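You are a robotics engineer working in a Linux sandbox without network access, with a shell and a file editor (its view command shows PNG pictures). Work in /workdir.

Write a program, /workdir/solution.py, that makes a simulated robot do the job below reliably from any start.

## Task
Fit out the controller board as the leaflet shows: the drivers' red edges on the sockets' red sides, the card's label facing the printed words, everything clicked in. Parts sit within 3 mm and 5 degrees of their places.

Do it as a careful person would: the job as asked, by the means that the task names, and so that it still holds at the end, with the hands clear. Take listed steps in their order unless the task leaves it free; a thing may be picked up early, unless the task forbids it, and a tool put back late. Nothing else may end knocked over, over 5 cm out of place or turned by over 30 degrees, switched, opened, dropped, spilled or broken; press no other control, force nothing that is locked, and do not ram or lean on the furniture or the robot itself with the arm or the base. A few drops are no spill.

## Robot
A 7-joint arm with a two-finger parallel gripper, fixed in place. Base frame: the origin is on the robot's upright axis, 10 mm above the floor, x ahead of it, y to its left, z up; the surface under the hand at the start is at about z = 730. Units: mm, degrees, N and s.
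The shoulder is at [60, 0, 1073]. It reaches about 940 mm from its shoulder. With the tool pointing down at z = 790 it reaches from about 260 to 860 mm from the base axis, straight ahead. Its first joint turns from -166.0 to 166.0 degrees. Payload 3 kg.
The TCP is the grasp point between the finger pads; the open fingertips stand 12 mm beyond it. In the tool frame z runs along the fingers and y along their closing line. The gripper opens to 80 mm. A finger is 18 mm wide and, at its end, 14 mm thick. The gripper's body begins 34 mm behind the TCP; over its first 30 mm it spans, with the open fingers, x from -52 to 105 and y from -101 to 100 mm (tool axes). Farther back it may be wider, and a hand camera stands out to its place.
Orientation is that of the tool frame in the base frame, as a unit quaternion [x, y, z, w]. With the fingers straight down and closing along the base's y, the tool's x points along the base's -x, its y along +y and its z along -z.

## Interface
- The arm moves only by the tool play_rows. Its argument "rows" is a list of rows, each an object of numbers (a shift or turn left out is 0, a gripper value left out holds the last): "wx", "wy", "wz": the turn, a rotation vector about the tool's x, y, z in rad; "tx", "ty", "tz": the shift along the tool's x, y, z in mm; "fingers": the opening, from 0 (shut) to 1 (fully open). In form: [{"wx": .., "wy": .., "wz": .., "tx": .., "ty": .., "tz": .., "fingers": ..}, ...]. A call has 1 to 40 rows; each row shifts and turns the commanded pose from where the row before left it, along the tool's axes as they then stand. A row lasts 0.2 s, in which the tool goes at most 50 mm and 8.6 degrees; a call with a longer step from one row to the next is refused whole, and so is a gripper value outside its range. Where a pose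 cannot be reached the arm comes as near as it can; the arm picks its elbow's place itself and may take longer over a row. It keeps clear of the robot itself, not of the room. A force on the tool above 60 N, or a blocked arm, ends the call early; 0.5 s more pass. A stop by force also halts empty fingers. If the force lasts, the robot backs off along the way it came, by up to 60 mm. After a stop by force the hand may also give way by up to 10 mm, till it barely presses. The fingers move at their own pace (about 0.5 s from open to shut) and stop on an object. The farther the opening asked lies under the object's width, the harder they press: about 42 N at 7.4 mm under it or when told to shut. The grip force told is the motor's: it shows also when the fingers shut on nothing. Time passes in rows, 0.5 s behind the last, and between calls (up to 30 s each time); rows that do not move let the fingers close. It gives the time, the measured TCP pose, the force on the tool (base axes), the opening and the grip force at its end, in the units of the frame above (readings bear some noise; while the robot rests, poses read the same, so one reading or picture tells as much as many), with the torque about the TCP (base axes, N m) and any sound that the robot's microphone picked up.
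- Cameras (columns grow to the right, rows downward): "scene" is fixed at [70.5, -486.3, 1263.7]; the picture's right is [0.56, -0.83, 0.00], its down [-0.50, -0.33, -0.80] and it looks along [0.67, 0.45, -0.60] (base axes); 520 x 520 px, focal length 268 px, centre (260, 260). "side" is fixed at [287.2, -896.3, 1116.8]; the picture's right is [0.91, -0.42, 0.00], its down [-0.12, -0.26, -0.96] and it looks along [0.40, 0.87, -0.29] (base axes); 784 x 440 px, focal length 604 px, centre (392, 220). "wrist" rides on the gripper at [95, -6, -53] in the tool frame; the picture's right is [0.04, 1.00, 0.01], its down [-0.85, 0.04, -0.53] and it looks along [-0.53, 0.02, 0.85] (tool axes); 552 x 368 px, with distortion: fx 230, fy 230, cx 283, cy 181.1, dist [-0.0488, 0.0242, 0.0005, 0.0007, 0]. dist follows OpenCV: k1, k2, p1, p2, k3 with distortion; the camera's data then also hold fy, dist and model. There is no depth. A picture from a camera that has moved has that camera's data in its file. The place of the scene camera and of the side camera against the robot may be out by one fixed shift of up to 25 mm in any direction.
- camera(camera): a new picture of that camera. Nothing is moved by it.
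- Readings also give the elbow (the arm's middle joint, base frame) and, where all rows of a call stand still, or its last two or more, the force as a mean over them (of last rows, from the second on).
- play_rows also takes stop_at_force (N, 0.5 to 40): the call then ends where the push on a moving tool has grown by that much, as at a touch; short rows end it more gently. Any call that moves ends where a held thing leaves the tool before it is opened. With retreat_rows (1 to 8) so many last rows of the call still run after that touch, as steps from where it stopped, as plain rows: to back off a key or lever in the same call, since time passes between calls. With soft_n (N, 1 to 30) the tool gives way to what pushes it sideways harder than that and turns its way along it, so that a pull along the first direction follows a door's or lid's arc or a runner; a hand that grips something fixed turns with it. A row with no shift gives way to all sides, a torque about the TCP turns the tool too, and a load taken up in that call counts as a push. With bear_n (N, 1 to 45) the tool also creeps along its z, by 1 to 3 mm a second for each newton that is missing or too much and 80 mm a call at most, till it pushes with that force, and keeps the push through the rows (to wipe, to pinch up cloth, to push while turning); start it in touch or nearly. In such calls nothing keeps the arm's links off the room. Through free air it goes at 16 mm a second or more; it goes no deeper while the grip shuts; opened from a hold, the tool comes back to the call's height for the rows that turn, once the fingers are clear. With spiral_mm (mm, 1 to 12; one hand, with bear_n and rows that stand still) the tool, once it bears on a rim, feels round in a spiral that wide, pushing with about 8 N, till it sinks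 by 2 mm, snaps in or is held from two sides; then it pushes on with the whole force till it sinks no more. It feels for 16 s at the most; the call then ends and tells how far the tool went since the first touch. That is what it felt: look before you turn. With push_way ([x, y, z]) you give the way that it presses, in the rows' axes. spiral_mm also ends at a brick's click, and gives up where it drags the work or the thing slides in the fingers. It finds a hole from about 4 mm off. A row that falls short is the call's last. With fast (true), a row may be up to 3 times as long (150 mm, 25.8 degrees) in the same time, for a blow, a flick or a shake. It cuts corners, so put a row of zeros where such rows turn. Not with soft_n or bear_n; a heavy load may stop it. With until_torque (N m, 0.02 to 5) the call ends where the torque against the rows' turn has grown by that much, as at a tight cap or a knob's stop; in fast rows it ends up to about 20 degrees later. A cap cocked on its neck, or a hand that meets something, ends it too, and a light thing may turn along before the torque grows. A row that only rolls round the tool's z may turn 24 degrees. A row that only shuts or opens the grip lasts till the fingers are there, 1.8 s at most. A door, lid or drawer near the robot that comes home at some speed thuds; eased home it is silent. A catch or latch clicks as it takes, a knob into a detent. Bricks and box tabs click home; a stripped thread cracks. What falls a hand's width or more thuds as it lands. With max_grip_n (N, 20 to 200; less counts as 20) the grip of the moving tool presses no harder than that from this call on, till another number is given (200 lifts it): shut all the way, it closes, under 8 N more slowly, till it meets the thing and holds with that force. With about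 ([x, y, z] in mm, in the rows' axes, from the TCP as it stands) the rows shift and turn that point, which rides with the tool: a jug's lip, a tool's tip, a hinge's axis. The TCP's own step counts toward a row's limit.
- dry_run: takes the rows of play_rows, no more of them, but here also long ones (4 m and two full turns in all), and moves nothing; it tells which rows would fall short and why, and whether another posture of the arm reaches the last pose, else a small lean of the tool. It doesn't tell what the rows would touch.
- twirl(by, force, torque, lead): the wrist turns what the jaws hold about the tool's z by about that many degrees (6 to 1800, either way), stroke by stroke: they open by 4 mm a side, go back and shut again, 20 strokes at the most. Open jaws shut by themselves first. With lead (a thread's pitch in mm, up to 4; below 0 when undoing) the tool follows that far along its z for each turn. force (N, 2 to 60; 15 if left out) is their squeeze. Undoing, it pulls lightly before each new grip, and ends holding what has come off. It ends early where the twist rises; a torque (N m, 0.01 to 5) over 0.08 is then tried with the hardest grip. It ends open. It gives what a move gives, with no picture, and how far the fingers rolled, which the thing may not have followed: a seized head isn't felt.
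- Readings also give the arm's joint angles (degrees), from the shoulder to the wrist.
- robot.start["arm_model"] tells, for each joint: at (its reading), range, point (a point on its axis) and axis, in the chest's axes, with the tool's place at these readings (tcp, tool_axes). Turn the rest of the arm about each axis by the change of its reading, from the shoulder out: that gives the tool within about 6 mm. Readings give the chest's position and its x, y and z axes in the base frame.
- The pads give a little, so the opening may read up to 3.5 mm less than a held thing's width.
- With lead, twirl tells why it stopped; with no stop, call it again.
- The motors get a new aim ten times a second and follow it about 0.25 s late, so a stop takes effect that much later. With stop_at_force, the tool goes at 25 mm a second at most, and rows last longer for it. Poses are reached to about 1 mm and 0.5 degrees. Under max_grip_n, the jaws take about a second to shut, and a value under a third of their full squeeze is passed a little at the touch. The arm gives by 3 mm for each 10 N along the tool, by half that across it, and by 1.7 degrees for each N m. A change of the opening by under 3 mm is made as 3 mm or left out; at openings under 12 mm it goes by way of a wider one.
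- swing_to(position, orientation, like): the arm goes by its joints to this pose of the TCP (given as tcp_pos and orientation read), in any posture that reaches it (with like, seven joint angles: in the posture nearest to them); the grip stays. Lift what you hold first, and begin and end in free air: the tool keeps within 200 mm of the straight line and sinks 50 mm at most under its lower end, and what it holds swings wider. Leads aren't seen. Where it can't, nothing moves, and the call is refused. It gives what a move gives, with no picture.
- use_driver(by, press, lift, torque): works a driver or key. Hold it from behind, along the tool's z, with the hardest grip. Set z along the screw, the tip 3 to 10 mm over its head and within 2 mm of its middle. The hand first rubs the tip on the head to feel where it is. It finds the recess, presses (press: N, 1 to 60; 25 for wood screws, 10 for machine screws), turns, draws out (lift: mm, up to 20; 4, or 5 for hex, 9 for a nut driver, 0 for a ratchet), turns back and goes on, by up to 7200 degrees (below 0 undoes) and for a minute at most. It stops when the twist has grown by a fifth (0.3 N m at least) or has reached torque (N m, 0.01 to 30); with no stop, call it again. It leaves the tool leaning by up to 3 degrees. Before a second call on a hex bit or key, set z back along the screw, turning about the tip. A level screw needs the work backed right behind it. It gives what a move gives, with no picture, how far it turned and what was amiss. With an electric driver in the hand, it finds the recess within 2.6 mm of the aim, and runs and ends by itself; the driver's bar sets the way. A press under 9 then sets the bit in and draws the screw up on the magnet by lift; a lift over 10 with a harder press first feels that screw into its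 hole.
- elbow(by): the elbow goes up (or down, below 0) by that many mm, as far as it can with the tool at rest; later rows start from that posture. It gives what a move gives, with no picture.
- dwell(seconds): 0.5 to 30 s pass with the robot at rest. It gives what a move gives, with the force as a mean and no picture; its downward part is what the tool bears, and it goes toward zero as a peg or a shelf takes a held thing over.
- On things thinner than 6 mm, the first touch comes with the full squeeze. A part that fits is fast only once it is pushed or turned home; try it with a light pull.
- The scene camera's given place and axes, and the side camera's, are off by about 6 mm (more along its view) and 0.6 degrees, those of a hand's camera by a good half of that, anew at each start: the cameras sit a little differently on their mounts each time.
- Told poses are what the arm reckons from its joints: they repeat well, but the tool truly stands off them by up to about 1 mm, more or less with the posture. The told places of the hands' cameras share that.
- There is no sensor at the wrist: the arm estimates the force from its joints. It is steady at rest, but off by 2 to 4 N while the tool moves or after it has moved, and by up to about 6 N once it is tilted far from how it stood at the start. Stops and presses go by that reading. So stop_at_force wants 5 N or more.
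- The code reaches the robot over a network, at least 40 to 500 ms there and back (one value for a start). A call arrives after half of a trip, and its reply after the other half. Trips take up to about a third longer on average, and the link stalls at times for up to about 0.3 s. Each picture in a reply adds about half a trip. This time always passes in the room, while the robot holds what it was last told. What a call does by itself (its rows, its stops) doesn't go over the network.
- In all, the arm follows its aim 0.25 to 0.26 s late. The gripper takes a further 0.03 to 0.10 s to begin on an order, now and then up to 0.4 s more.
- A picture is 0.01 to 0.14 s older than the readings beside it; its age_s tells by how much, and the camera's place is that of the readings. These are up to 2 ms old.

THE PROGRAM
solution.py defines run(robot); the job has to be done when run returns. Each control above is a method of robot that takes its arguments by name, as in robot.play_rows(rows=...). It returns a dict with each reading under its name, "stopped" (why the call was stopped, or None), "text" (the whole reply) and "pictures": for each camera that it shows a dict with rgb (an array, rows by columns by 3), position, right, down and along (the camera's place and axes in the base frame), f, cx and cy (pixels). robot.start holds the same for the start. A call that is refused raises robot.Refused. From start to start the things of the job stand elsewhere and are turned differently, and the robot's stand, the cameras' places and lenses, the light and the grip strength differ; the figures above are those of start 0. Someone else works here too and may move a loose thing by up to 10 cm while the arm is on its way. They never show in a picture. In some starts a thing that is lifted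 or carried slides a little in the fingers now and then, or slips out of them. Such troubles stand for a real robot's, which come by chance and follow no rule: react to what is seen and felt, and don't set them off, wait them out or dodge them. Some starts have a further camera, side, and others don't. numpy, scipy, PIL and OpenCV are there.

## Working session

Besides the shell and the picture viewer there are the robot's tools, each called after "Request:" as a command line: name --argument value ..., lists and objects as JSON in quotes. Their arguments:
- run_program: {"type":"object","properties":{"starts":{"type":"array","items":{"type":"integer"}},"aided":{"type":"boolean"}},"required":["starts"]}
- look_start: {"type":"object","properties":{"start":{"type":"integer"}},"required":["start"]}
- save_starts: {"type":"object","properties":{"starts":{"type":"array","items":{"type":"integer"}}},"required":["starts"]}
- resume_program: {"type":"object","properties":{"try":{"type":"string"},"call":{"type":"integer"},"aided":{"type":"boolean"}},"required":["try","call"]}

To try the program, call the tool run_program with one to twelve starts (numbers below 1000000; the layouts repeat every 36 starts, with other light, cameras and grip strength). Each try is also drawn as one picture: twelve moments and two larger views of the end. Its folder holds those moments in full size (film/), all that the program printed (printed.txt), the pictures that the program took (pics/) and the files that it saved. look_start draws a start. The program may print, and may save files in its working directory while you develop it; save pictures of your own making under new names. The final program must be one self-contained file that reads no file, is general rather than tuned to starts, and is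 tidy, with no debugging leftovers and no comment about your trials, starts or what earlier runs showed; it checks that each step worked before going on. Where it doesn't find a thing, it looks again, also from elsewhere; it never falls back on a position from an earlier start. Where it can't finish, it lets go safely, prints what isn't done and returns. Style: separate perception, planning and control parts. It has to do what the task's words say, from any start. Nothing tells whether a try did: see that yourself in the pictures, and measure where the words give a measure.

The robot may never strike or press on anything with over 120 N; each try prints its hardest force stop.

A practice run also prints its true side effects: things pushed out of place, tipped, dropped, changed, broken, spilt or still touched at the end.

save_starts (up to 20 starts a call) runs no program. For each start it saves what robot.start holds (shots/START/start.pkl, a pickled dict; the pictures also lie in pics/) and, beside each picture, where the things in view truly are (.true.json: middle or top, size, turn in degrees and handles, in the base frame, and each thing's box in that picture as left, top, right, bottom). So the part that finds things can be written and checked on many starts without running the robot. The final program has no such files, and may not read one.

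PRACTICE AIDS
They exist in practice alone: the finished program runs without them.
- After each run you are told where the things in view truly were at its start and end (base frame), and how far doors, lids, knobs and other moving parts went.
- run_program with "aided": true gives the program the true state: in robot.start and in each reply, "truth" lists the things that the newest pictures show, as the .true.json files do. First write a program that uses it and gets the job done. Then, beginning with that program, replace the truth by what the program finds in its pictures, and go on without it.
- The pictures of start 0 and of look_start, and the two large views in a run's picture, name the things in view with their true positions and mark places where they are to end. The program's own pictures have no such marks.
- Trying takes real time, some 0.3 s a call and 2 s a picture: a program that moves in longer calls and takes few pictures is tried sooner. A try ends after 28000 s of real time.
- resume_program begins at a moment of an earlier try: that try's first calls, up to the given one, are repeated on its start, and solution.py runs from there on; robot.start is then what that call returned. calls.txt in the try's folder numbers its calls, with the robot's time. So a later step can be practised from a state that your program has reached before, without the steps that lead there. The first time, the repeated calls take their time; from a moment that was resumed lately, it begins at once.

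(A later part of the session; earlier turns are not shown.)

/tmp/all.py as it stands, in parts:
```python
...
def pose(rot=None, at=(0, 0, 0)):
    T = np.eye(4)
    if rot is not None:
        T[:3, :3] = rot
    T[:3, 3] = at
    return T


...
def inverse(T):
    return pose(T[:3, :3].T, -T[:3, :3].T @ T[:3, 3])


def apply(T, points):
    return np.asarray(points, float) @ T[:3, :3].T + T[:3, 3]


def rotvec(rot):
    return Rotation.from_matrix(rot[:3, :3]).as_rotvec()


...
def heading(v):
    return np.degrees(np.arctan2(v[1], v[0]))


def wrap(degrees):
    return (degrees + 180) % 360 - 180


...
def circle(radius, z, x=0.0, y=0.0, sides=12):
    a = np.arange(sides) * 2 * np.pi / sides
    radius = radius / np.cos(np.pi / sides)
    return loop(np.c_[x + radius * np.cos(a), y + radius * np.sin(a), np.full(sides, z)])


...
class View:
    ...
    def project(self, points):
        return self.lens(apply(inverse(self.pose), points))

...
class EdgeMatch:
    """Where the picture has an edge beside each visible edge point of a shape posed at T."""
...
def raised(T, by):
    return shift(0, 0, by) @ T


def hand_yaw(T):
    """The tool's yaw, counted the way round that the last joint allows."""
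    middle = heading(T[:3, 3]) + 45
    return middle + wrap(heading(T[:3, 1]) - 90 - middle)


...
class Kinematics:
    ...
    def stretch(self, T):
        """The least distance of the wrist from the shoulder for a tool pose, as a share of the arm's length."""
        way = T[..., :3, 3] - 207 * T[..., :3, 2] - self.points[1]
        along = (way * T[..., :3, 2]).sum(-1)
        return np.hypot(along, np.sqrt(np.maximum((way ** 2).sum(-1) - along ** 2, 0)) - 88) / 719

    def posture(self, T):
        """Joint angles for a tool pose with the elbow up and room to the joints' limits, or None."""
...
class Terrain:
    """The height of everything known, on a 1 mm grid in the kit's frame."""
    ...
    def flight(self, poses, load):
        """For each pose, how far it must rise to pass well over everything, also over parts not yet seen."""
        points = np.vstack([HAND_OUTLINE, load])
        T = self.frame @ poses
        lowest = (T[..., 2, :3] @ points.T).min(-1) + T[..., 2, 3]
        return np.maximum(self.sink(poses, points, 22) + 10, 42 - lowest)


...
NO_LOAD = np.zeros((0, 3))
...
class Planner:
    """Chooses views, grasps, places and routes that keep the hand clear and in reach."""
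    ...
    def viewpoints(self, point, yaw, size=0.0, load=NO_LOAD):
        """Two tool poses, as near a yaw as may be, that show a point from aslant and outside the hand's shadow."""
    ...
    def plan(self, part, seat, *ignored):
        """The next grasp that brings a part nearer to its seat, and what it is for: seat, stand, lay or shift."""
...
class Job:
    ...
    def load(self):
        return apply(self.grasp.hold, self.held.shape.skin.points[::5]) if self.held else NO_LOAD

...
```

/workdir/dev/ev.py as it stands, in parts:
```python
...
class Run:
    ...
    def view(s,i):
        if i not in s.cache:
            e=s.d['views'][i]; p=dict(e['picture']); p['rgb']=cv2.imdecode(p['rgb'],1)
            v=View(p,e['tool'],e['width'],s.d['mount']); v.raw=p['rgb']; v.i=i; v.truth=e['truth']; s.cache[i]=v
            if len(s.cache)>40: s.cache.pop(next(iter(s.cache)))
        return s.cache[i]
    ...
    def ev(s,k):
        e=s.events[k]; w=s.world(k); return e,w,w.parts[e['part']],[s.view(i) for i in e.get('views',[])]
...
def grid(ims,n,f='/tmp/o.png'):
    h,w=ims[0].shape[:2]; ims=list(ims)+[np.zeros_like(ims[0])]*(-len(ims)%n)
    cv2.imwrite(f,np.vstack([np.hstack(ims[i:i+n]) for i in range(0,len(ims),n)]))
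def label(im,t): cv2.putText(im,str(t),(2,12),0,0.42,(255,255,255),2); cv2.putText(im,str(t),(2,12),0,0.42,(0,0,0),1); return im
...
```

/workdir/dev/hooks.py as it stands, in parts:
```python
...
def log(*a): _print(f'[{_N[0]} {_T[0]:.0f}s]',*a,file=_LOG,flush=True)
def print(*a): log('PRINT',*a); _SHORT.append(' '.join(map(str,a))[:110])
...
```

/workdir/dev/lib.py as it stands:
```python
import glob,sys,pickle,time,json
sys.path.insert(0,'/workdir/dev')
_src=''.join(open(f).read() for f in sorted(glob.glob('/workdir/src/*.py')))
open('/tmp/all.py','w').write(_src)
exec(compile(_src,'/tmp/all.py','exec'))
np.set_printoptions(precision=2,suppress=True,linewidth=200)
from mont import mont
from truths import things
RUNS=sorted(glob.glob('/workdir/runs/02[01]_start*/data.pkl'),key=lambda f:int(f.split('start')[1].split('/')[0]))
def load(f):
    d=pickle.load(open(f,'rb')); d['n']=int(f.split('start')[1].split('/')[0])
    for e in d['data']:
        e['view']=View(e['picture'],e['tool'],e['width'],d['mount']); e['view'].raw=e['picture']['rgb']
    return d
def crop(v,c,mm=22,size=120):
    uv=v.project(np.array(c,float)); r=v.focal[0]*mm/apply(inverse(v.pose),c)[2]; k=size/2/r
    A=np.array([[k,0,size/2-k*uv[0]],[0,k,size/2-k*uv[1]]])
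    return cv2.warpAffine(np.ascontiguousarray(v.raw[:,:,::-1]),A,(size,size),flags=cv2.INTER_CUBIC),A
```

```bash
cd /workdir; for s in 1 2 3 4 6 7 8; do echo "== $s"; grep PRINT runs/023_start$s/log.txt | sed 's/; trying again.//' | awk '{c=$1; $1="";$2="";$3=""; if($0!=p){ if(p) print f,p,"x"n; f=c; n=0}; n++; p=$0} END{print f,p,"x"n}' | cut -c1-110 | head -$([ $s = 2 ] && echo 30 || echo 7); done; dev/lg 023_start4 | grep -n "FIT driver 1" ; dev/lg 023_start4 | sed -n '/FIT driver 1/,$p' | head -24
```

```text
== 1
[479    the yellow fuse: there is no route for the hand x16
[726    Not done: the yellow fuse x1
== 2
[312    driver 5: stopped in row 10: the held thing left the tool; the commanded pose is now the measured one 
[384    the red fuse: the fingers did not close on the part as planned x3
[515    the yellow fuse: stopped in row 9: the held thing left the tool; the commanded pose is now the measure
[574    the yellow fuse: the fingers met something on the way down x11
[690    the card: the fingers met something on the way down x10
[785    the card: there is no route for the hand x6
[1349    the fan: the part did not go into its seat x1
[2100    Not done: the red fuse, the yellow fuse, the card, the four-way plug, the fan x1
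== 3
[535    the red fuse: the part did not go into its holder x15
[1705    the yellow fuse: the part did not go into its holder x15
[3447    the card: the fingers met something on the way down x1
[3483    the card: the fingers did not close on the part as planned x1
[3670    Not done: the red fuse, the yellow fuse, the card x1
== 4
[69    driver 1: a pose was out of reach x14
[125    driver 2: a pose was out of reach x16
[189    driver 3: a pose was out of reach x16
[253    driver 4: a pose was out of reach x16
[317    driver 5: a pose was out of reach x16
[379    the red fuse: a pose was out of reach x16
[411    the yellow fuse: a pose was out of reach x16
== 6
[70    driver 1: a pose was out of reach x14
[126    driver 2: a pose was out of reach x16
[190    driver 3: a pose was out of reach x16
[254    driver 4: a pose was out of reach x16
[318    driver 5: a pose was out of reach x16
[380    the red fuse: a pose was out of reach x16
[412    the yellow fuse: a pose was out of reach x16
== 7
[325    driver 5: there is no route for the hand x16
[728    Not done: driver 5 x1
== 8
[233    driver 4: stopped in row 9: the held thing left the tool; the commanded pose is now the measured one x
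[266    driver 4: stopped in row 11: the held thing left the tool; the commanded pose is now the measured one 
[792    All parts are clicked in. x1
19:[26 56s] FIT driver 1
[26 56s] FIT driver 1
[30 80s] search driver ev 16 v [13, 14] at [ -86.4 -123.1 -1.3] tilt 104 m 1.52 c 0.53 p 0.67 e 0.55 rest T [ 0.5 -1.8 -0. ] tilt 104
[30 80s] plan driver ev 17 lay tilt -0 yaw 231 m 1.00 bite 1.15 w 19.5 open 32.6 0.3s
[36 94s] creep 0.6 xy [-0. 0.] tilt -0 F [-0.2 -0.6 0.6]
[37 95s] grip 18.7
[40 98s] hold driver ev 18 v [15] d [-1. -0.2 0.4] rot -0.3 c 0.52 e 0.67 [0. 0. 0.] T [ 0.4 -1.4 -0.3] tilt 104
[43 111s] creep 0.2 xy [-0.7 0.4] tilt 0 F [-0.2 1.3 3. ]
[49 118s] search driver ev 19 v [16, 17] at [ -4.3 -200.5 -1.4] tilt 104 m 1.71 c 0.68 p 0.77 e 0.55 rest T [-0.3 -0.7 -0.1] tilt 104
[49 118s] plan driver ev 20 stand tilt -56 yaw 134 m 0.52 bite 0.62 w 19.5 open 32.6 0.4s
[55 132s] creep -0.3 xy [-0.3 -0.1] tilt -56 F [ 0.4 0.3 -0.4]
[56 134s] grip 18.7
[59 137s] hold driver ev 21 v [18] d [ 0.3 -0. 0.2] rot -2.3 c 0.68 e 0.66 [ 1. -1. -5.] T [-0.9 -0.8 -0.5] tilt 104
[62 144s] creep 0.2 xy [-0.3 0.6] tilt 32 F [-0.1 0. 3.2]
[66 149s] elbow ['out of reach, approached as far as the arm can: row 1'] F [1.7, 1.6, 0.9] w 33.7 q3 40.2
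[69 158s] play_rows ['out of reach, approached as far as the arm can: row 4 (row 4: joint 5, 6 at its end (1 is at the shoulder); short by 22.'] F [0.6, 0.6, 0.0] w 33.7 
[69 158s] PRINT driver 1: a pose was out of reach; trying again.
[70 159s] play_rows ['out of reach, approached as far as the arm can: row 2 (row 2: joint 5, 6 at its end (1 is at the shoulder); short by 11.'] F [0.9, 0.2, -0.4] w 33.7
[73 163s] play_rows ['out of reach, approached as far as the arm can: row 4 (row 4: joint 5, 6 at its end (1 is at the shoulder); short by 22.'] F [-0.3, 2.0, 0.3] w 33.7
[73 163s] PRINT driver 1: a pose was out of reach; trying again.
[74 164s] play_rows ['out of reach, approached as far as the arm can: row 2 (row 2: joint 5, 6 at its end (1 is at the shoulder); short by 11.'] F [1.1, 0.6, 2.4] w 33.7 
[77 169s] play_rows ['out of reach, approached as far as the arm can: row 4 (row 4: joint 5, 6 at its end (1 is at the shoulder); short by 22.'] F [0.5, 0.1, 0.7] w 33.7 
[77 169s] PRINT driver 1: a pose was out of reach; trying again.
[78 170s] play_rows ['out of reach, approached as far as the arm can: row 2 (row 2: joint 5, 6 at its end (1 is at the shoulder); short by 11.'] F [1.6, -0.1, -0.6] w 33.
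[81 174s] play_rows ['out of reach, approached as far as the arm can: row 4 (row 4: joint 5, 6 at its end (1 is at the shoulder); short by 23.'] F [0.4, 0.6, 1.0] w 33.7 
```

```bash
cd /workdir && dev/lg 023_start3 | sed -n '/FIT the red/,$p' | head -32; echo; dev/lg 023_start3 | sed -n '/FIT the card/,/FIT the two/p' | grep -v "m -\?0\.[0-7]" | head -30
```

```text
[444 866s] FIT the red fuse
[448 872s] search fuser ev 92 v [96, 97] at [198.1 -96.3 -6.8] tilt 88 m 1.94 c 0.80 p 0.76 e 0.66 rest T [ 1.1 0.4 -0.9] tilt 88
[448 872s] plan fuser ev 93 lay tilt -0 yaw 27 m 0.00 bite 0.40 w 17.3 open 30.5 0.3s
[452 880s] creep -0.1 xy [ 0.1 -0.4] tilt -0 F [0.5 1. 1.5]
[453 882s] grip 16.4
[456 885s] hold fuser ev 94 v [98] d [ 0.7 0.1 -0.3] rot 1.9 c 0.62 e 0.61 [1. 0. 0.] T [ 1.3 0.4 -0. ] tilt 88
[459 892s] creep -0.3 xy [0. 0.4] tilt -0 F [0.1 0.7 0. ]
[465 900s] search fuser ev 95 v [99, 100] at [ -40.4 -199.1 -6.4] tilt 88 m 1.84 c 0.79 p 0.70 e 0.60 rest T [ 1.8 -0.1 -0.6] tilt 88
[465 900s] plan fuser ev 96 stand tilt -48 yaw 96 m 0.07 bite 0.12 w 17.6 open 30.6 0.2s
[471 912s] creep 0.6 xy [0.1 0.5] tilt -48 F [ 1.3 0.2 -2. ]
[472 913s] grip 16.4
[475 917s] elbow ['out of reach, approached as far as the arm can: row 1'] F [1.6, -0.5, -0.8] w 16.4 q3 -28.0
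[479 924s] refit kit [101, 102] False [0. 0.] -0.00
[479 924s] hold fuser ev 97 v [101, 102] d [-1.6 0.6 0.9] rot -2.0 c 0.14 e 0.69 [-1. 0. 0.] T [ 0.7 -0.7 0.5] tilt 40
[487 936s] creep 5.6 xy [0.9 0.1] tilt 40 F [ 0.4 -0.4 -0.1]
[494 944s] creep 5.5 xy [ 1.2 -1.2] tilt 40 F [0.4 0.6 0.1]
[502 953s] creep 5.8 xy [-0.4 -0.5] tilt 40 F [ 0.5 -0.2 0.3]
[510 962s] creep 5.5 xy [ 0.2 -0.3] tilt 40 F [ 0.5 0.4 -0.2]
[518 971s] creep 5.6 xy [-0.7 -0.4] tilt 40 F [0.7 0.6 0.3]
[526 980s] creep 5.4 xy [-0.2 -0.9] tilt 40 F [ 0.9 -0.1 -0.5]
[534 989s] creep 5.9 xy [-0.1 0.4] tilt 40 F [0. 0.1 0.6]
[535 990s] PRINT the red fuse: the part did not go into its holder; trying again.
[538 993s] hold fuser ev 98 v [103] d [-1.1 0.8 0.6] rot -0.6 c 0.00 e 0.68 [0. 0. 0.] T [ 0.2 -0.4 0.3] tilt 2
[541 1002s] creep -0.1 xy [-0.3 0.3] tilt -48 F [ 0.9 0.1 -0.3]
[547 1010s] search fuser ev 99 v [104, 105] at [ -41.8 -199.6 -6.5] tilt 88 m 1.77 c 0.76 p 0.78 e 0.52 rest T [ 1.2 1.3 -0.7] tilt 88
[547 1010s] plan fuser ev 100 stand tilt -48 yaw 94 m 0.06 bite 0.12 w 17.6 open 30.6 0.1s
[553 1021s] creep -0.3 xy [-0.4 -0.5] tilt -48 F [ 1.6 -0.6 0.2]
[554 1022s] grip 16.4
[559 1031s] refit kit [106, 107] True [0.4 1.8] 0.06
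[559 1031s] hold fuser ev 101 v [106, 107] d [0.3 0.3 0.7] rot -2.0 c 0.23 e 0.72 [0. 0. 0.] T [1.5 0.2 0.1] tilt 39
[566 1042s] creep 6.4 xy [-0.2 0.3] tilt 39 F [0.9 0.8 0.7]
[573 1049s] creep 6.8 xy [-0.7 -0.3] tilt 39 F [0.2 0.6 0.3]

[2791 4012s] FIT the card
[2793 4014s] hold fusey ev 222 v [261] d [-0.6 0.5 0.8] rot -0.3 c 0.00 e 0.73 [0. 0. 0.] T [0.5 0.1 0.3] tilt 2
[2796 4023s] creep 0.5 xy [-0.3 -0.4] tilt -48 F [ 1.8 0.3 -0.1]
[2802 4036s] search card ev 223 v [262, 263] at [251.3 -28.7 15.1] tilt 0 m 1.68 c 0.33 p 0.70 e 0.90 rest T [ 0.8 -1. -0.1] tilt 0
[2802 4036s] plan card ev 224 seat tilt 0 yaw -94 m 1.00 bite 1.00 w 1.9 open 12.9 0.0s
[2806 4045s] creep -0.3 xy [ 0.4 -0.1] tilt 0 F [ 0.9 0.4 -0.2]
[2807 4047s] grip 0.7
[2812 4058s] refit board [264, 265] True [ 0.6 -0.2] 0.01
[2812 4058s] hold card ev 225 v [264, 265] d [0.1 0.1 0.5] rot -0.0 c 0.28 e 0.87 [0. 0. 0.] T [-0.2 1.6 0.2] tilt 0
[2818 4068s] touch r7 F [-0.3, 0.7, 1.2] w 0.7 q3 1.0
[2818 4068s] lower 12.6 xy [-0.3 -0.1] tilt 0 F [-0.3 0.7 1.2]
[2819 4070s] press 4.5 False h 11.6 F [-1.6 1.2 5.5]
[2827 4083s] press 21 False h 5.2 F [-4.4 2.5 21.9]
[2831 4089s] play_rows ['heard: snap'] F [-0.6, -0.1, 25.6] w 0.7 q3 1.1
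[2831 4089s] press 50 True h -0.4 F [-0.9 -0.3 25.8]
[2838 4100s] refit board [266, 267] False [0. 0.] -0.00
[2838 4100s] off [-0.5 1.4 1.6] 3.5
[2842 4108s] search card ev 227 v [268, 269] at [ 5.6 -21.3 27. ] tilt 5 m 1.31 c 0.30 p 0.37 e 0.61 free T [0.1 0.2 2.8] tilt 1
[2846 4116s] search card ev 228 v [268, 269, 270, 271] at [ 5.4 -21. 25.4] tilt 2 m 1.24 c 0.22 p 0.41 e 0.60 free T [0.3 0.4 1.2] tilt 1
[2846 4116s] plan card ev 229 seat tilt -0 yaw 96 m 1.00 bite 1.00 w 1.9 open 12.9 0.0s
[2852 4129s] creep -0.2 xy [-0.4 -0.2] tilt -0 F [0.7 0.6 0.8]
[2853 4130s] grip 0.7
[2858 4137s] refit board [272, 273] False [0. 0.] -0.00
[2858 4137s] refit board [272, 273] False [0. 0.] -0.00
[2858 4137s] hold card ev 230 v [272, 273] d [-0.3 0.2 -0. ] rot -0.1 c 0.24 e 0.38 [0. 0. 0.] T [0.2 0.8 1.7] tilt 2
[2864 4149s] touch r12 F [-0.3, 0.3, -3.6] w 0.7 q3 2.0
[2864 4149s] lower 8.8 xy [ 0.3 -0.2] tilt 0 F [-0.3 0.3 -3.6]
[2867 4154s] press 4.5 False h 4.3 F [-0.2 0.4 6.3]
[2872 4162s] press 21 False h 4.2 F [-3.3 2.1 22.5]
[2882 4178s] press 50 False h 3.7 F [-4. 3.5 51.7]
```

```bash
cd /workdir && dev/lg 023_start3 | grep refit | sed 's/\[[0-9]* [0-9]*s\] refit//' | head -24 | tr '\n' ';'; cd dev; cat >> ev.py <<'EOF'
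def overlay(v,w,things=None,k=1.3):
    im=cv2.resize(np.ascontiguousarray(v.raw[:,:,::-1]),None,fx=k,fy=k,interpolation=cv2.INTER_CUBIC)
    for t in things or (w.kit,w.board):
        m=EdgeMatch(v,t.shape,t.pose,1.5,[(o.pose,o.shape.boxes) for o in (w.kit,w.board) if o is not t])
        for p in (v.project(apply(t.pose,m.points))+.5)*k-.5: cv2.circle(im,tuple(np.int32(p*4)),2,(255,0,255),-1,cv2.LINE_AA,2)
    return label(im,f'v{v.i}')
def tru(v,w,name):
    return [(apply(inverse(w.kit.pose),t['centre']).round(1),round(wrap(t['yaw']-heading(w.kit.pose[:3,0])),1),t.get('size'),t.get('tilt')) for t in v.truth if name in t['name']]
EOF
cat > /tmp/t.py <<'EOF'
from ev import *
r=Run('023_start3'); ims=[]
print(r.d['scale'],r.d['mount'][:3,3],np.degrees(rotvec(r.d['mount'])))
for k in (97,226):
    e,w,part,vs=r.ev(k)
    for v in vs: ims.append(overlay(v,w)); print(tru(v,w,'board'))
grid(ims,2)
EOF
./py /tmp/t.py
```

```text
 board [6, 2] True [-0. -0.] 0.02; board [6, 2] True [ 0. -0.] 0.00; board [6, 2] True [-0. -0.] -0.00; board [39, 40] True [-0.4 1. ] 0.14; board [41, 42] True [-0. 0.7] -0.31; board [51, 52] True [ 0.5 -0.7] -0.05; board [53, 54] True [0.5 1.1] 0.09; board [63, 64] True [-0.4 -0.6] 0.13; board [65, 66] True [0.8 1.3] 0.01; board [80, 81] True [ 0.3 -0.5] -0.03; board [82, 83] True [1.5 1.1] 0.11; board [92, 93] True [-0.1 -0.8] -0.09; board [94, 95] True [0.5 1.2] 0.08; kit [101, 102] False [0. 0.] -0.00; kit [106, 107] True [0.4 1.8] 0.06; kit [111, 112] True [-0.3 0.1] 0.03; kit [116, 117] False [0. 0.] 0.00; kit [121, 122] True [ 0.3 -0.1] -0.05; kit [128, 129] True [-0. 0.1] 0.10; kit [133, 134] False [0. 0.] 0.00; kit [140, 141] False [0. 0.] 0.00; kit [145, 146] False [0. 0.] 0.00; kit [150, 151] True [-0.2 0.2] -0.02; kit [155, 156] False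 [0. 0.] 0.00;0.9249122538847809 [ 2.25 -1.41  4.93] [-0.16  0.38 -0.5 ]
[(array([ 3.1,  2.8, 22.2]), np.float64(-0.5), [186.0, 108.0, 44.0], 0), (array([ 3.2, 24.9,  0.2]), np.float64(-0.5), [560.0, 205.0, 18.0], 0)]
[(array([ 3.1,  2.8, 22.2]), np.float64(-0.5), [186.0, 108.0, 44.0], 0), (array([ 3.2, 24.9,  0.2]), np.float64(-0.5), [560.0, 205.0, 18.0], 0)]
[(array([ 6.3,  4.7, 22.2]), np.float64(-0.6), [186.0, 108.0, 44.0], 0), (array([ 5.5, 26.9,  0.2]), np.float64(-0.6), [560.0, 205.0, 18.0], 0)]
[(array([ 6.3,  4.7, 22.2]), np.float64(-0.6), [186.0, 108.0, 44.0], 0), (array([ 5.5, 26.9,  0.2]), np.float64(-0.6), [560.0, 205.0, 18.0], 0)]
```

View /tmp/o.png

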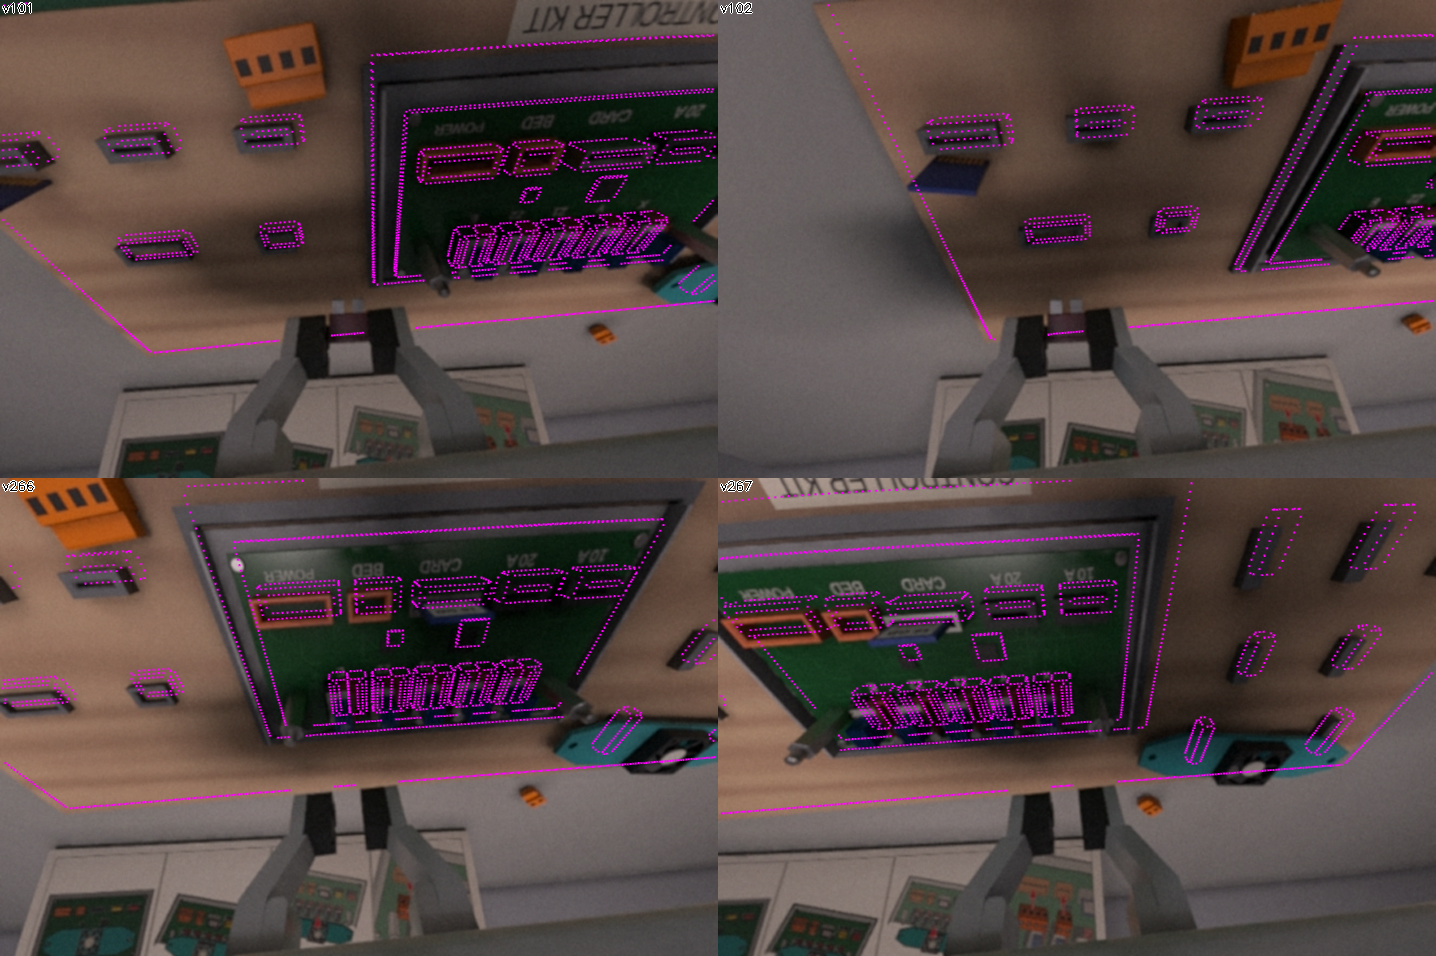

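```bash
cd /workdir && W=150 dev/lg 023_start2 | sed -n '/FIT driver 5/,/FIT the card/p' | grep -v "search.* m -\?0\.[0-7]" | head -75
```

```text
[299 497s] FIT driver 5
[303 504s] search driver ev 51 v [61, 62] at [-122.3 140.5 2.5] tilt 0 m 1.93 c 0.64 p 0.63 e 0.87 rest T [ 1.7 -0.9 0.9] tilt 0
[303 504s] plan driver ev 52 seat tilt 0 yaw 14 m 1.00 bite 1.00 w 13.3 open 24.3 0.0s
[309 517s] creep -0.3 xy [0.2 0.1] tilt 0 F [ 0.5 0.5 -0.7]
[310 518s] grip 12.1
[312 522s] play_rows ['stopped in row 10: the held thing left the tool; the commanded pose is now the measured one'] F [0.2, -0.4, -1.6] w 0.0 q3 -24.
[312 522s] PRINT driver 5: stopped in row 10: the held thing left the tool; the commanded pose is now the measured one; trying again.
[317 528s] search driver ev 54 v [64, 63] at [89.3 50.4 16. ] tilt 54 m 1.44 c 0.44 p 0.75 e 0.66 free T [ 0.7 -0.6 1.5] tilt 53
[321 537s] search driver ev 55 v [63, 64, 65, 66] at [89.9 50. 15. ] tilt 55 m 1.29 c 0.44 p 0.72 e 0.55 free T [ 0.8 -1.3 0.4] tilt 53
[325 543s] search driver ev 56 v [67, 68] at [89.3 49.7 15.6] tilt 74 m 1.43 c 0.42 p 0.66 e 0.77 free T [ 0.2 -1.1 1. ] tilt 53
[329 550s] search driver ev 57 v [67, 68, 69, 70] at [90.3 49.7 15.3] tilt 60 m 1.30 c 0.40 p 0.71 e 0.60 free T [ 1. -1.8 0.7] tilt 53
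[329 550s] plan driver ev 58 stand tilt -30 yaw -41 m 0.32 bite 0.74 w 13.3 open 28.4 0.3s
[335 564s] creep -0.3 xy [-0. 0.3] tilt -30 F [-0.1 0.2 2.6]
[336 565s] grip 11.9
[339 568s] hold driver ev 59 v [71] d [ 0.2 0.1 -0.4] rot -5.4 c 0.57 e 0.59 [ 1. 0. -5.] T [-0.1 -1.7 2.8] tilt 39
[342 578s] creep 0.7 xy [-0.8 0.4] tilt 30 F [-0.3 0.2 1.6]
[348 589s] elbow ['out of reach, approached as far as the arm can: row 1'] F [-0.9, -1.2, -1.6] w 26.8 q3 -42.5
[350 591s] search driver ev 60 v [72, 73] at [ -51.1 -201. 2.6] tilt 0 m 1.72 c 0.54 p 0.62 e 0.77 rest T [ 0.9 -0.3 1.1] tilt 0
[350 591s] plan driver ev 61 seat tilt -0 yaw -40 m 1.00 bite 1.00 w 13.3 open 24.3 0.0s
[354 598s] creep 0.3 xy [-0. -0.2] tilt -0 F [ 0.1 -1.1 0.7]
[355 599s] grip 12.1
[360 609s] refit board [74, 75] False [0. 0.] -0.00
[360 609s] refit board [74, 75] False [0. 0.] -0.00
[360 609s] refit board [74, 75] False [0. 0.] -0.00
[360 609s] hold driver ev 62 v [74, 75] d [-0. -0.1 0.5] rot 0.9 c 0.24 e 0.98 [1. 0. 5.] T [ 1.3 -0.6 1.5] tilt 0
[364 618s] touch r6 F [0.5, 0.0, -0.8] w 12.1 q3 -5.3
[364 618s] lower 7.6 xy [0.4 0.3] tilt 0 F [ 0.5 0. -0.8]
[366 621s] press 4.5 False h 6.3 F [-1.8 0.3 8. ]
[367 622s] play_rows ['heard: snap'] F [0.6, -0.4, 7.6] w 12.1 q3 -5.1
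[367 622s] press 21 True h 5.1 F [-0.3 -0.5 9.4]
[374 631s] refit board [76, 77] False [0. 0.] -0.00
[374 631s] refine driver ev 63 v [76, 77] at [45.7 23.5 21.2] tilt 2 m 1.17 c 0.18 p 0.44 e 0.62 free T [ 0.8 -1.5 -4.3] tilt 0
[374 631s] off [ 0.1 0.7 -1.1] 1.6
[374 631s] FIT the red fuse
[378 638s] search fuser ev 64 v [78, 79] at [294.3 83.2 -6.4] tilt 88 m 2.28 c 0.81 p 0.82 e 0.97 rest T [ 1.5 -0.9 1.1] tilt 88
[378 638s] plan fuser ev 65 shift tilt 26 yaw -51 m -0.28 bite 0.17 w 17.8 open 30.9 0.3s
[382 651s] creep 0.7 xy [-0.3 -0.2] tilt 26 F [-1.5 -0.3 -1.3]
[383 652s] grip 10.3
[384 653s] PRINT the red fuse: the fingers did not close on the part as planned; trying again.
[385 654s] SEARCH ['card']
[387 657s] elbow ['out of reach, approached as far as the arm can: row 1'] F [0.4, -0.5, -0.7] w 31.3 q3 -18.0
[391 669s] elbow ['out of reach, approached as far as the arm can: row 1'] F [0.8, 0.9, -0.8] w 79.6 q3 16.3
[401 690s] refit board [81, 84] False [0. 0.] -0.00
[401 690s] refit board [81, 84] False [0. 0.] 0.00
[401 690s] search card ev 66 v [82, 83, 81, 84] at [219.2 -0.9 1. ] tilt 90 m 1.93 c 0.74 p 0.41 e 0.97 rest T [ 0.6 -1.5 1.5] tilt 90
[405 701s] search fuser ev 67 v [86, 87] at [296.2 86.7 -6.4] tilt 88 m 2.23 c 0.82 p 0.81 e 0.92 rest T [ 0.9 -0.9 1. ] tilt 88
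[405 701s] plan fuser ev 68 shift tilt -30 yaw 130 m -0.27 bite 0.15 w 17.8 open 30.9 0.3s
[411 712s] creep 0.9 xy [0.4 0.2] tilt -30 F [-1.3 0.5 -1.8]
[412 713s] grip 10.2
[413 714s] PRINT the red fuse: the fingers did not close on the part as planned; trying again.
[418 721s] search fuser ev 69 v [88, 89] at [296.8 90.4 -6.9] tilt 88 m 2.26 c 0.81 p 0.83 e 0.94 rest T [ 1. -1.6 0.6] tilt 88
[418 721s] plan fuser ev 70 None None 0.1s
[418 721s] plan fuser ev 71 shift tilt -42 yaw 130 m -0.41 bite 0.09 w 17.8 open 30.9 0.2s
[422 727s] search plug4 ev 72 v [90, 91] at [238.2 119.1 6.1] tilt 90 m 1.66 c 0.79 p 0.27 e 0.90 rest T [ 1.2 -1.1 1.5] tilt 90
[422 727s] plan plug4 ev 73 clear tilt 15 yaw 53 m 0.92 bite 2.40 w 28.5 open 41.5 0.3s
[428 743s] creep 0.5 xy [0.3 0.2] tilt 15 F [ 1. -0.6 0.4]
[429 744s] grip 27.8
[432 747s] hold plug4 ev 74 v [92] d [ 0.4 -0.4 -0. ] rot 0.8 c 0.00 e 0.92 [0. 0. 0.] T [ 1.2 -0.3 1.3] tilt 90
[435 754s] creep 0.2 xy [-0.2 0.2] tilt 15 F [ 0.3 -0.4 -2.5]
[441 762s] search fuser ev 75 v [93, 94] at [296.7 90.5 -6.6] tilt 88 m 2.21 c 0.79 p 0.82 e 0.90 rest T [ 1. -1.5 0.9] tilt 88
[441 762s] plan fuser ev 76 shift tilt -42 yaw 129 m -0.45 bite 0.11 w 17.8 open 26.9 0.3s
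[447 772s] creep 0.2 xy [0.2 0.6] tilt -42 F [-1.1 1. -0.7]
[448 774s] grip 10.2
[449 775s] PRINT the red fuse: the fingers did not close on the part as planned; trying again.
[454 782s] search fuser ev 77 v [95, 96] at [297. 94.4 -6.5] tilt 88 m 2.22 c 0.79 p 0.81 e 0.92 rest T [ 1. -1. 0.9] tilt 88
[454 782s] plan fuser ev 78 None None 0.1s
[458 787s] search fuser ev 79 v [97, 98] at [297. 94.5 -6.4] tilt 88 m 2.22 c 0.78 p 0.82 e 0.93 rest T [ 1. -0.9 1.1] tilt 88
[458 787s] plan fuser ev 80 None None 0.1s
[462 792s] search fuser ev 81 v [99, 100] at [297. 94.5 -6.4] tilt 88 m 2.22 c 0.78 p 0.82 e 0.93 rest T [ 1. -0.9 1.1] tilt 88
[462 792s] plan fuser ev 82 None None 0.1s
[466 798s] search fuser ev 83 v [101, 102] at [297.1 94.4 -6.2] tilt 88 m 2.22 c 0.78 p 0.82 e 0.93 rest T [ 1. -1. 1.3] tilt 88
[466 798s] plan fuser ev 84 None None 0.1s
[470 803s] search fuser ev 85 v [103, 104] at [297. 94.6 -6.3] tilt 88 m 2.24 c 0.78 p 0.82 e 0.95 rest T [ 1. -0.8 1.1] tilt 88
[470 803s] plan fuser ev 86 None None 0.1s
[474 809s] search fuser ev 87 v [105, 106] at [296.9 94.5 -6.5] tilt 88 m 2.27 c 0.80 p 0.82 e 0.96 rest T [ 0.9 -0.8 0.9] tilt 88
```

View /workdir/runs/023_start2/film.png

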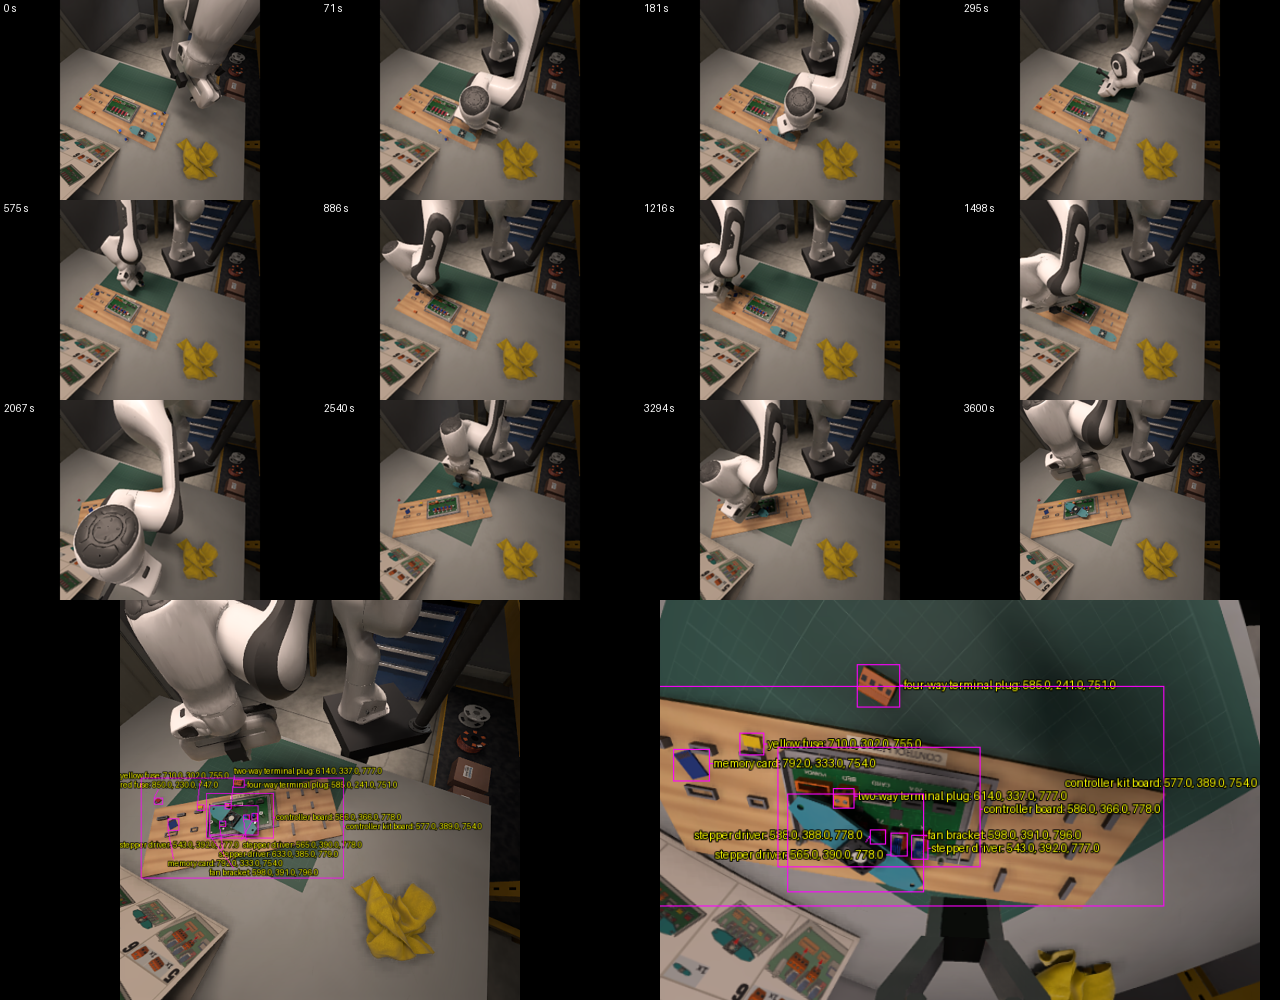

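```bash
cd /workdir/dev && cat > tl.py <<'EOF'
import pickle,sys,glob,numpy as np
d=pickle.load(open(glob.glob(f'/workdir/runs/{sys.argv[1]}')[0]+'/data.pkl','rb')); last={}; thr=float(sys.argv[2])
for i,v in enumerate(d['views']):
    for t in v['truth'] or []:
        n=t['name']
        if any(k in n for k in sys.argv[3:]):
            s=np.array([*t['centre'],t['yaw'],t.get('tilt') or 0])
            if n not in last or np.abs(s-last[n]).max()>thr: print(f"v{i} c{v['call']} {n[:14]}",s.astype(int).tolist()); last[n]=s
EOF
./py tl.py 023_start2 1.5 board card | head -40; cat > /tmp/t.py <<'EOF'
from ev import *
r=Run('023_start2'); ims=[]
for i in (62,63,67,68,71,74):
    e,w,part,vs=r.ev(56); v=r.view(i); ims.append(label(crop(v,apply(w.kit.pose,(80,40,10)),50,400)[0],i))
grid(ims,3)
EOF
./py /tmp/t.py
```

```text
v0 c2 memory card [734, 200, 768, 157, 0]
v0 c2 controller boa [579, 374, 775, -40, 0]
v0 c2 controller kit [594, 392, 754, -40, 0]
v71 c339 controller boa [584, 376, 797, -42, 12]
v72 c346 memory card [727, 216, 754, 164, 90]
v72 c346 controller boa [570, 370, 780, -45, 0]
v72 c346 controller kit [585, 392, 754, -40, 0]
v76 c372 controller boa [572, 371, 780, -44, 0]
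v136 c587 memory card [729, 218, 754, 165, 90]
v136 c587 controller kit [587, 393, 754, -40, 0]
v140 c605 controller boa [574, 372, 780, -44, 0]
v142 c615 memory card [732, 220, 754, 165, 90]
v144 c625 controller kit [589, 394, 754, -40, 0]
v146 c635 memory card [734, 221, 754, 165, 90]
v146 c635 controller boa [576, 373, 780, -44, 0]
v152 c665 controller kit [591, 395, 754, -39, 0]
v156 c679 memory card [736, 222, 754, 165, 90]
v156 c679 controller boa [578, 374, 780, -43, 0]
v164 c713 memory card [738, 223, 754, 165, 90]
v168 c727 controller kit [593, 396, 754, -39, 0]
v170 c737 controller boa [580, 373, 780, -43, 0]
v172 c747 memory card [740, 223, 754, 166, 90]
v174 c757 controller kit [595, 395, 754, -39, 0]
v176 c767 controller boa [582, 374, 780, -43, 0]
v180 c793 memory card [742, 224, 754, 166, 90]
v187 c838 controller boa [579, 374, 780, -44, 0]
v199 c913 memory card [744, 225, 754, 166, 90]
v199 c913 controller boa [581, 374, 780, -44, 0]
v199 c913 controller kit [597, 397, 754, -39, 0]
v205 c933 memory card [760, 323, 754, -161, 90]
v205 c933 controller boa [545, 354, 778, -4, 1]
v205 c933 controller kit [544, 378, 754, -4, 0]
v207 c1006 memory card [766, 328, 754, -161, 90]
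v207 c1006 controller boa [551, 359, 778, -4, 1]
v207 c1006 controller kit [550, 381, 754, -4, 0]
v291 c1352 memory card [779, 331, 754, -161, 90]
v291 c1352 controller boa [563, 362, 778, -4, 1]
v291 c1352 controller kit [563, 386, 754, -4, 0]
v298 c1410 memory card [784, 333, 754, -161, 90]
v298 c1410 controller boa [569, 364, 778, -4, 1]
```

View /tmp/o.png

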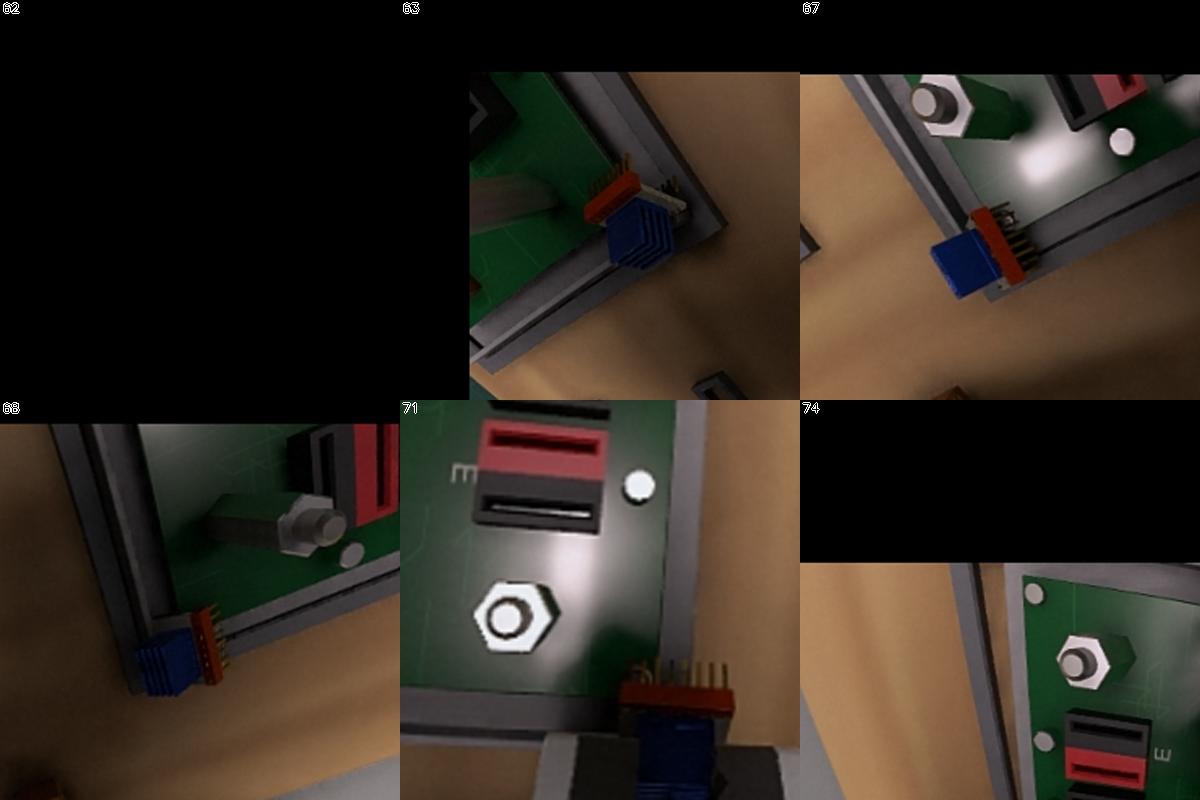

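```bash
cd /workdir && W=210 dev/lg 023_start2 | awk '{c=substr($1,2)+0} c>=913 && c<=935' | grep -v "search.* m -\?0\.[0-7]" | head -20; cd dev; cat > /tmp/t.py <<'EOF'
from ev import *
tilt=lambda T:np.degrees(np.arctan2(-T[2,0],-T[2,2]))
for name,call in (('023_start1',479),('023_start7',325)):
    r=Run(name); K=Kinematics(r.d['start'])
    i=max(i for i,v in enumerate(r.d['views']) if v['call']<=call)
    k=[k for k,e in enumerate(r.events) if i in e.get('views',[])][-1]+1
    e,w,part,vs=r.ev(k); P=Planner(K,w)
    g,why=P.plan(part,w.seats[e['seat']]); print(name,why,apply(inverse(w.kit.pose),part.middle),apply(inverse(w.kit.pose),w.leaflet.pose[:3,3]))
    A=r.view(i).tool; B=raised(g.tool,27)
    for T in (A,B,raised(g.tool,60)): print(T[:3,3],'%.0f %.0f'%(hand_yaw(T),tilt(T)),K.posture(T),K.stretch(T),Terrain(w).flight(T,NO_LOAD))
EOF
./py /tmp/t.py
```

```text
[915 1501s] refit board [199, 200] False [0. 0.] 0.00
[915 1501s] refine plug4 ev 174 v [199, 200] at [ 62.1 -27.2 21. ] tilt 2 m 0.78 c 0.03 p 0.14 e 0.53 free T [-1.2 -1. -2.6] tilt 0
[915 1501s] off [-0.6 -0.7 0.7] 2.4
[919 1507s] search plug4 ev 175 v [201, 202] at [ 64.1 -25.2 25.3] tilt 1 m 1.50 c 0.23 p 0.33 e 0.90 free T [ 1.6 -0.9 1.8] tilt 0
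[923 1514s] search plug4 ev 176 v [201, 202, 203, 204] at [ 64.2 -25.3 24.5] tilt 2 m 1.25 c 0.22 p 0.33 e 0.66 free T [ 1.6 -1. 1. ] tilt 0
[923 1514s] plan plug4 ev 179 seat tilt 1 yaw -43 m 1.00 bite 1.00 w 12.0 open 23.0 0.0s
[929 1528s] creep 0.8 xy [ 0. -0.6] tilt 1 F [ 0.3 -0.6 -2.7]
[930 1529s] grip 11.2
[932 1537s] play_rows ['heard: pop'] F [0.1, -2.3, -1.5] w 11.2 q3 8.4
[935 1539s] refit board [205, 206] False [0. 0.] 0.00
[935 1539s] refit board [205, 206] False [0. 0.] 0.00
[935 1539s] hold plug4 ev 180 v [205, 206] d [ 1.1 -0.4 -0.8] rot 1.7 c 0.38 e 0.83 [0. 0. 0.] T [ 0.5 -0.3 -0. ] tilt 1Traceback (most recent call last):
  File "/tmp/t.py", line 6, in <module>
    k=[k for k,e in enumerate(r.events) if i in e.get('views',[])][-1]+1
      ~~~~~~~~~~~~~~~~~~~~~~~~~~~~~~~~~~~~~~~~~~~~~~~~~~~~~~~~~~~~^^^^
IndexError: list index out of range
```

```bash
cd /workdir; dev/lg 023_start1 | sed -n '/FIT the yellow/,$p' | head -5;  dev/lg 023_start7 | sed -n '/FIT driver 5/,$p' | head -5; cd dev; cat > /tmp/t.py <<'EOF'
from ev import *
import re
tilt=lambda T:np.degrees(np.arctan2(-T[2,0],-T[2,2]))
for name in ('023_start1','023_start7'):
    r=Run(name); K=Kinematics(r.d['start'])
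    L=open(r.dir+'/log.txt').read(); k=int(re.findall(r' ev (\d+)',L[:L.index('no route')])[-1])
    e,w,part,vs=r.ev(k); P=Planner(K,w)
    if e['what']=='plan':
        g,why=P.plan(part,w.seats[e['seat']]); A=r.view(r.events[k-1]['views'][-1]).tool; Bs=[raised(g.tool,27),raised(g.tool,60)]
    else:
        A=vs[-1].tool; part=[p for p in w.parts if p is not part and not p.seated and p.kind==part.kind][0]
        Bs=P.viewpoints(part.middle,hand_yaw(A))
    print(name,e['what'],apply(inverse(w.kit.pose),part.middle),apply(inverse(w.kit.pose),w.leaflet.pose[:3,3]))
    for T in (A,*Bs): print(T[:3,3],'%.0f %.0f'%(hand_yaw(T),tilt(T)),K.posture(T),K.stretch(T),Terrain(w).flight(T,NO_LOAD))
EOF
./py /tmp/t.py
```

```text
[477 815s] FIT the yellow fuse
[479 819s] PRINT the yellow fuse: there is no route for the hand; trying again.
[482 823s] PRINT the yellow fuse: there is no route for the hand; trying again.
[485 827s] PRINT the yellow fuse: there is no route for the hand; trying again.
[488 830s] PRINT the yellow fuse: there is no route for the hand; trying again.
[323 551s] FIT driver 5
[325 556s] PRINT driver 5: there is no route for the hand; trying again.
[328 560s] PRINT driver 5: there is no route for the hand; trying again.
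[331 564s] PRINT driver 5: there is no route for the hand; trying again.
[334 568s] PRINT driver 5: there is no route for the hand; trying again.
023_start1 refine [225.75 -44.79   2.05] [169.51 162.96  -8.64]
[ 647.  -127.7  821.6] 44 0 [-12.28  30.58   0.   115.87  -0.    33.55 -55.97] 0.7157996115036034 -16.15420913696289
[ 687.52 -486.99  802.6 ] 44 -0 None 0.9863861750866916 -3.0529504074244755
[ 621.21 -417.57  802.6 ] 44 -0 [-36.65  46.64   0.    89.6   -0.    43.76 -80.35] 0.8551387225358689 -3.0529638933167575
023_start7 refine [-241.02  158.26    0.15] [113.95 203.78  -8.56]
[667.  441.7 820.6] 91 0 [ 35.96  54.47   0.03  71.99   0.26  53.58 -54.83] 0.9242908454139173 -23.300795840239203
[452.17 689.79 798.27] 196 -0 None 0.9857843817199192 -1.1476019419566228
[478.06 597.35 798.27] 196 -0 [  54.99   52.33    0.     79.66    0.     48.01 -140.66] 0.8967514236132721 -1.1476019419566228
```

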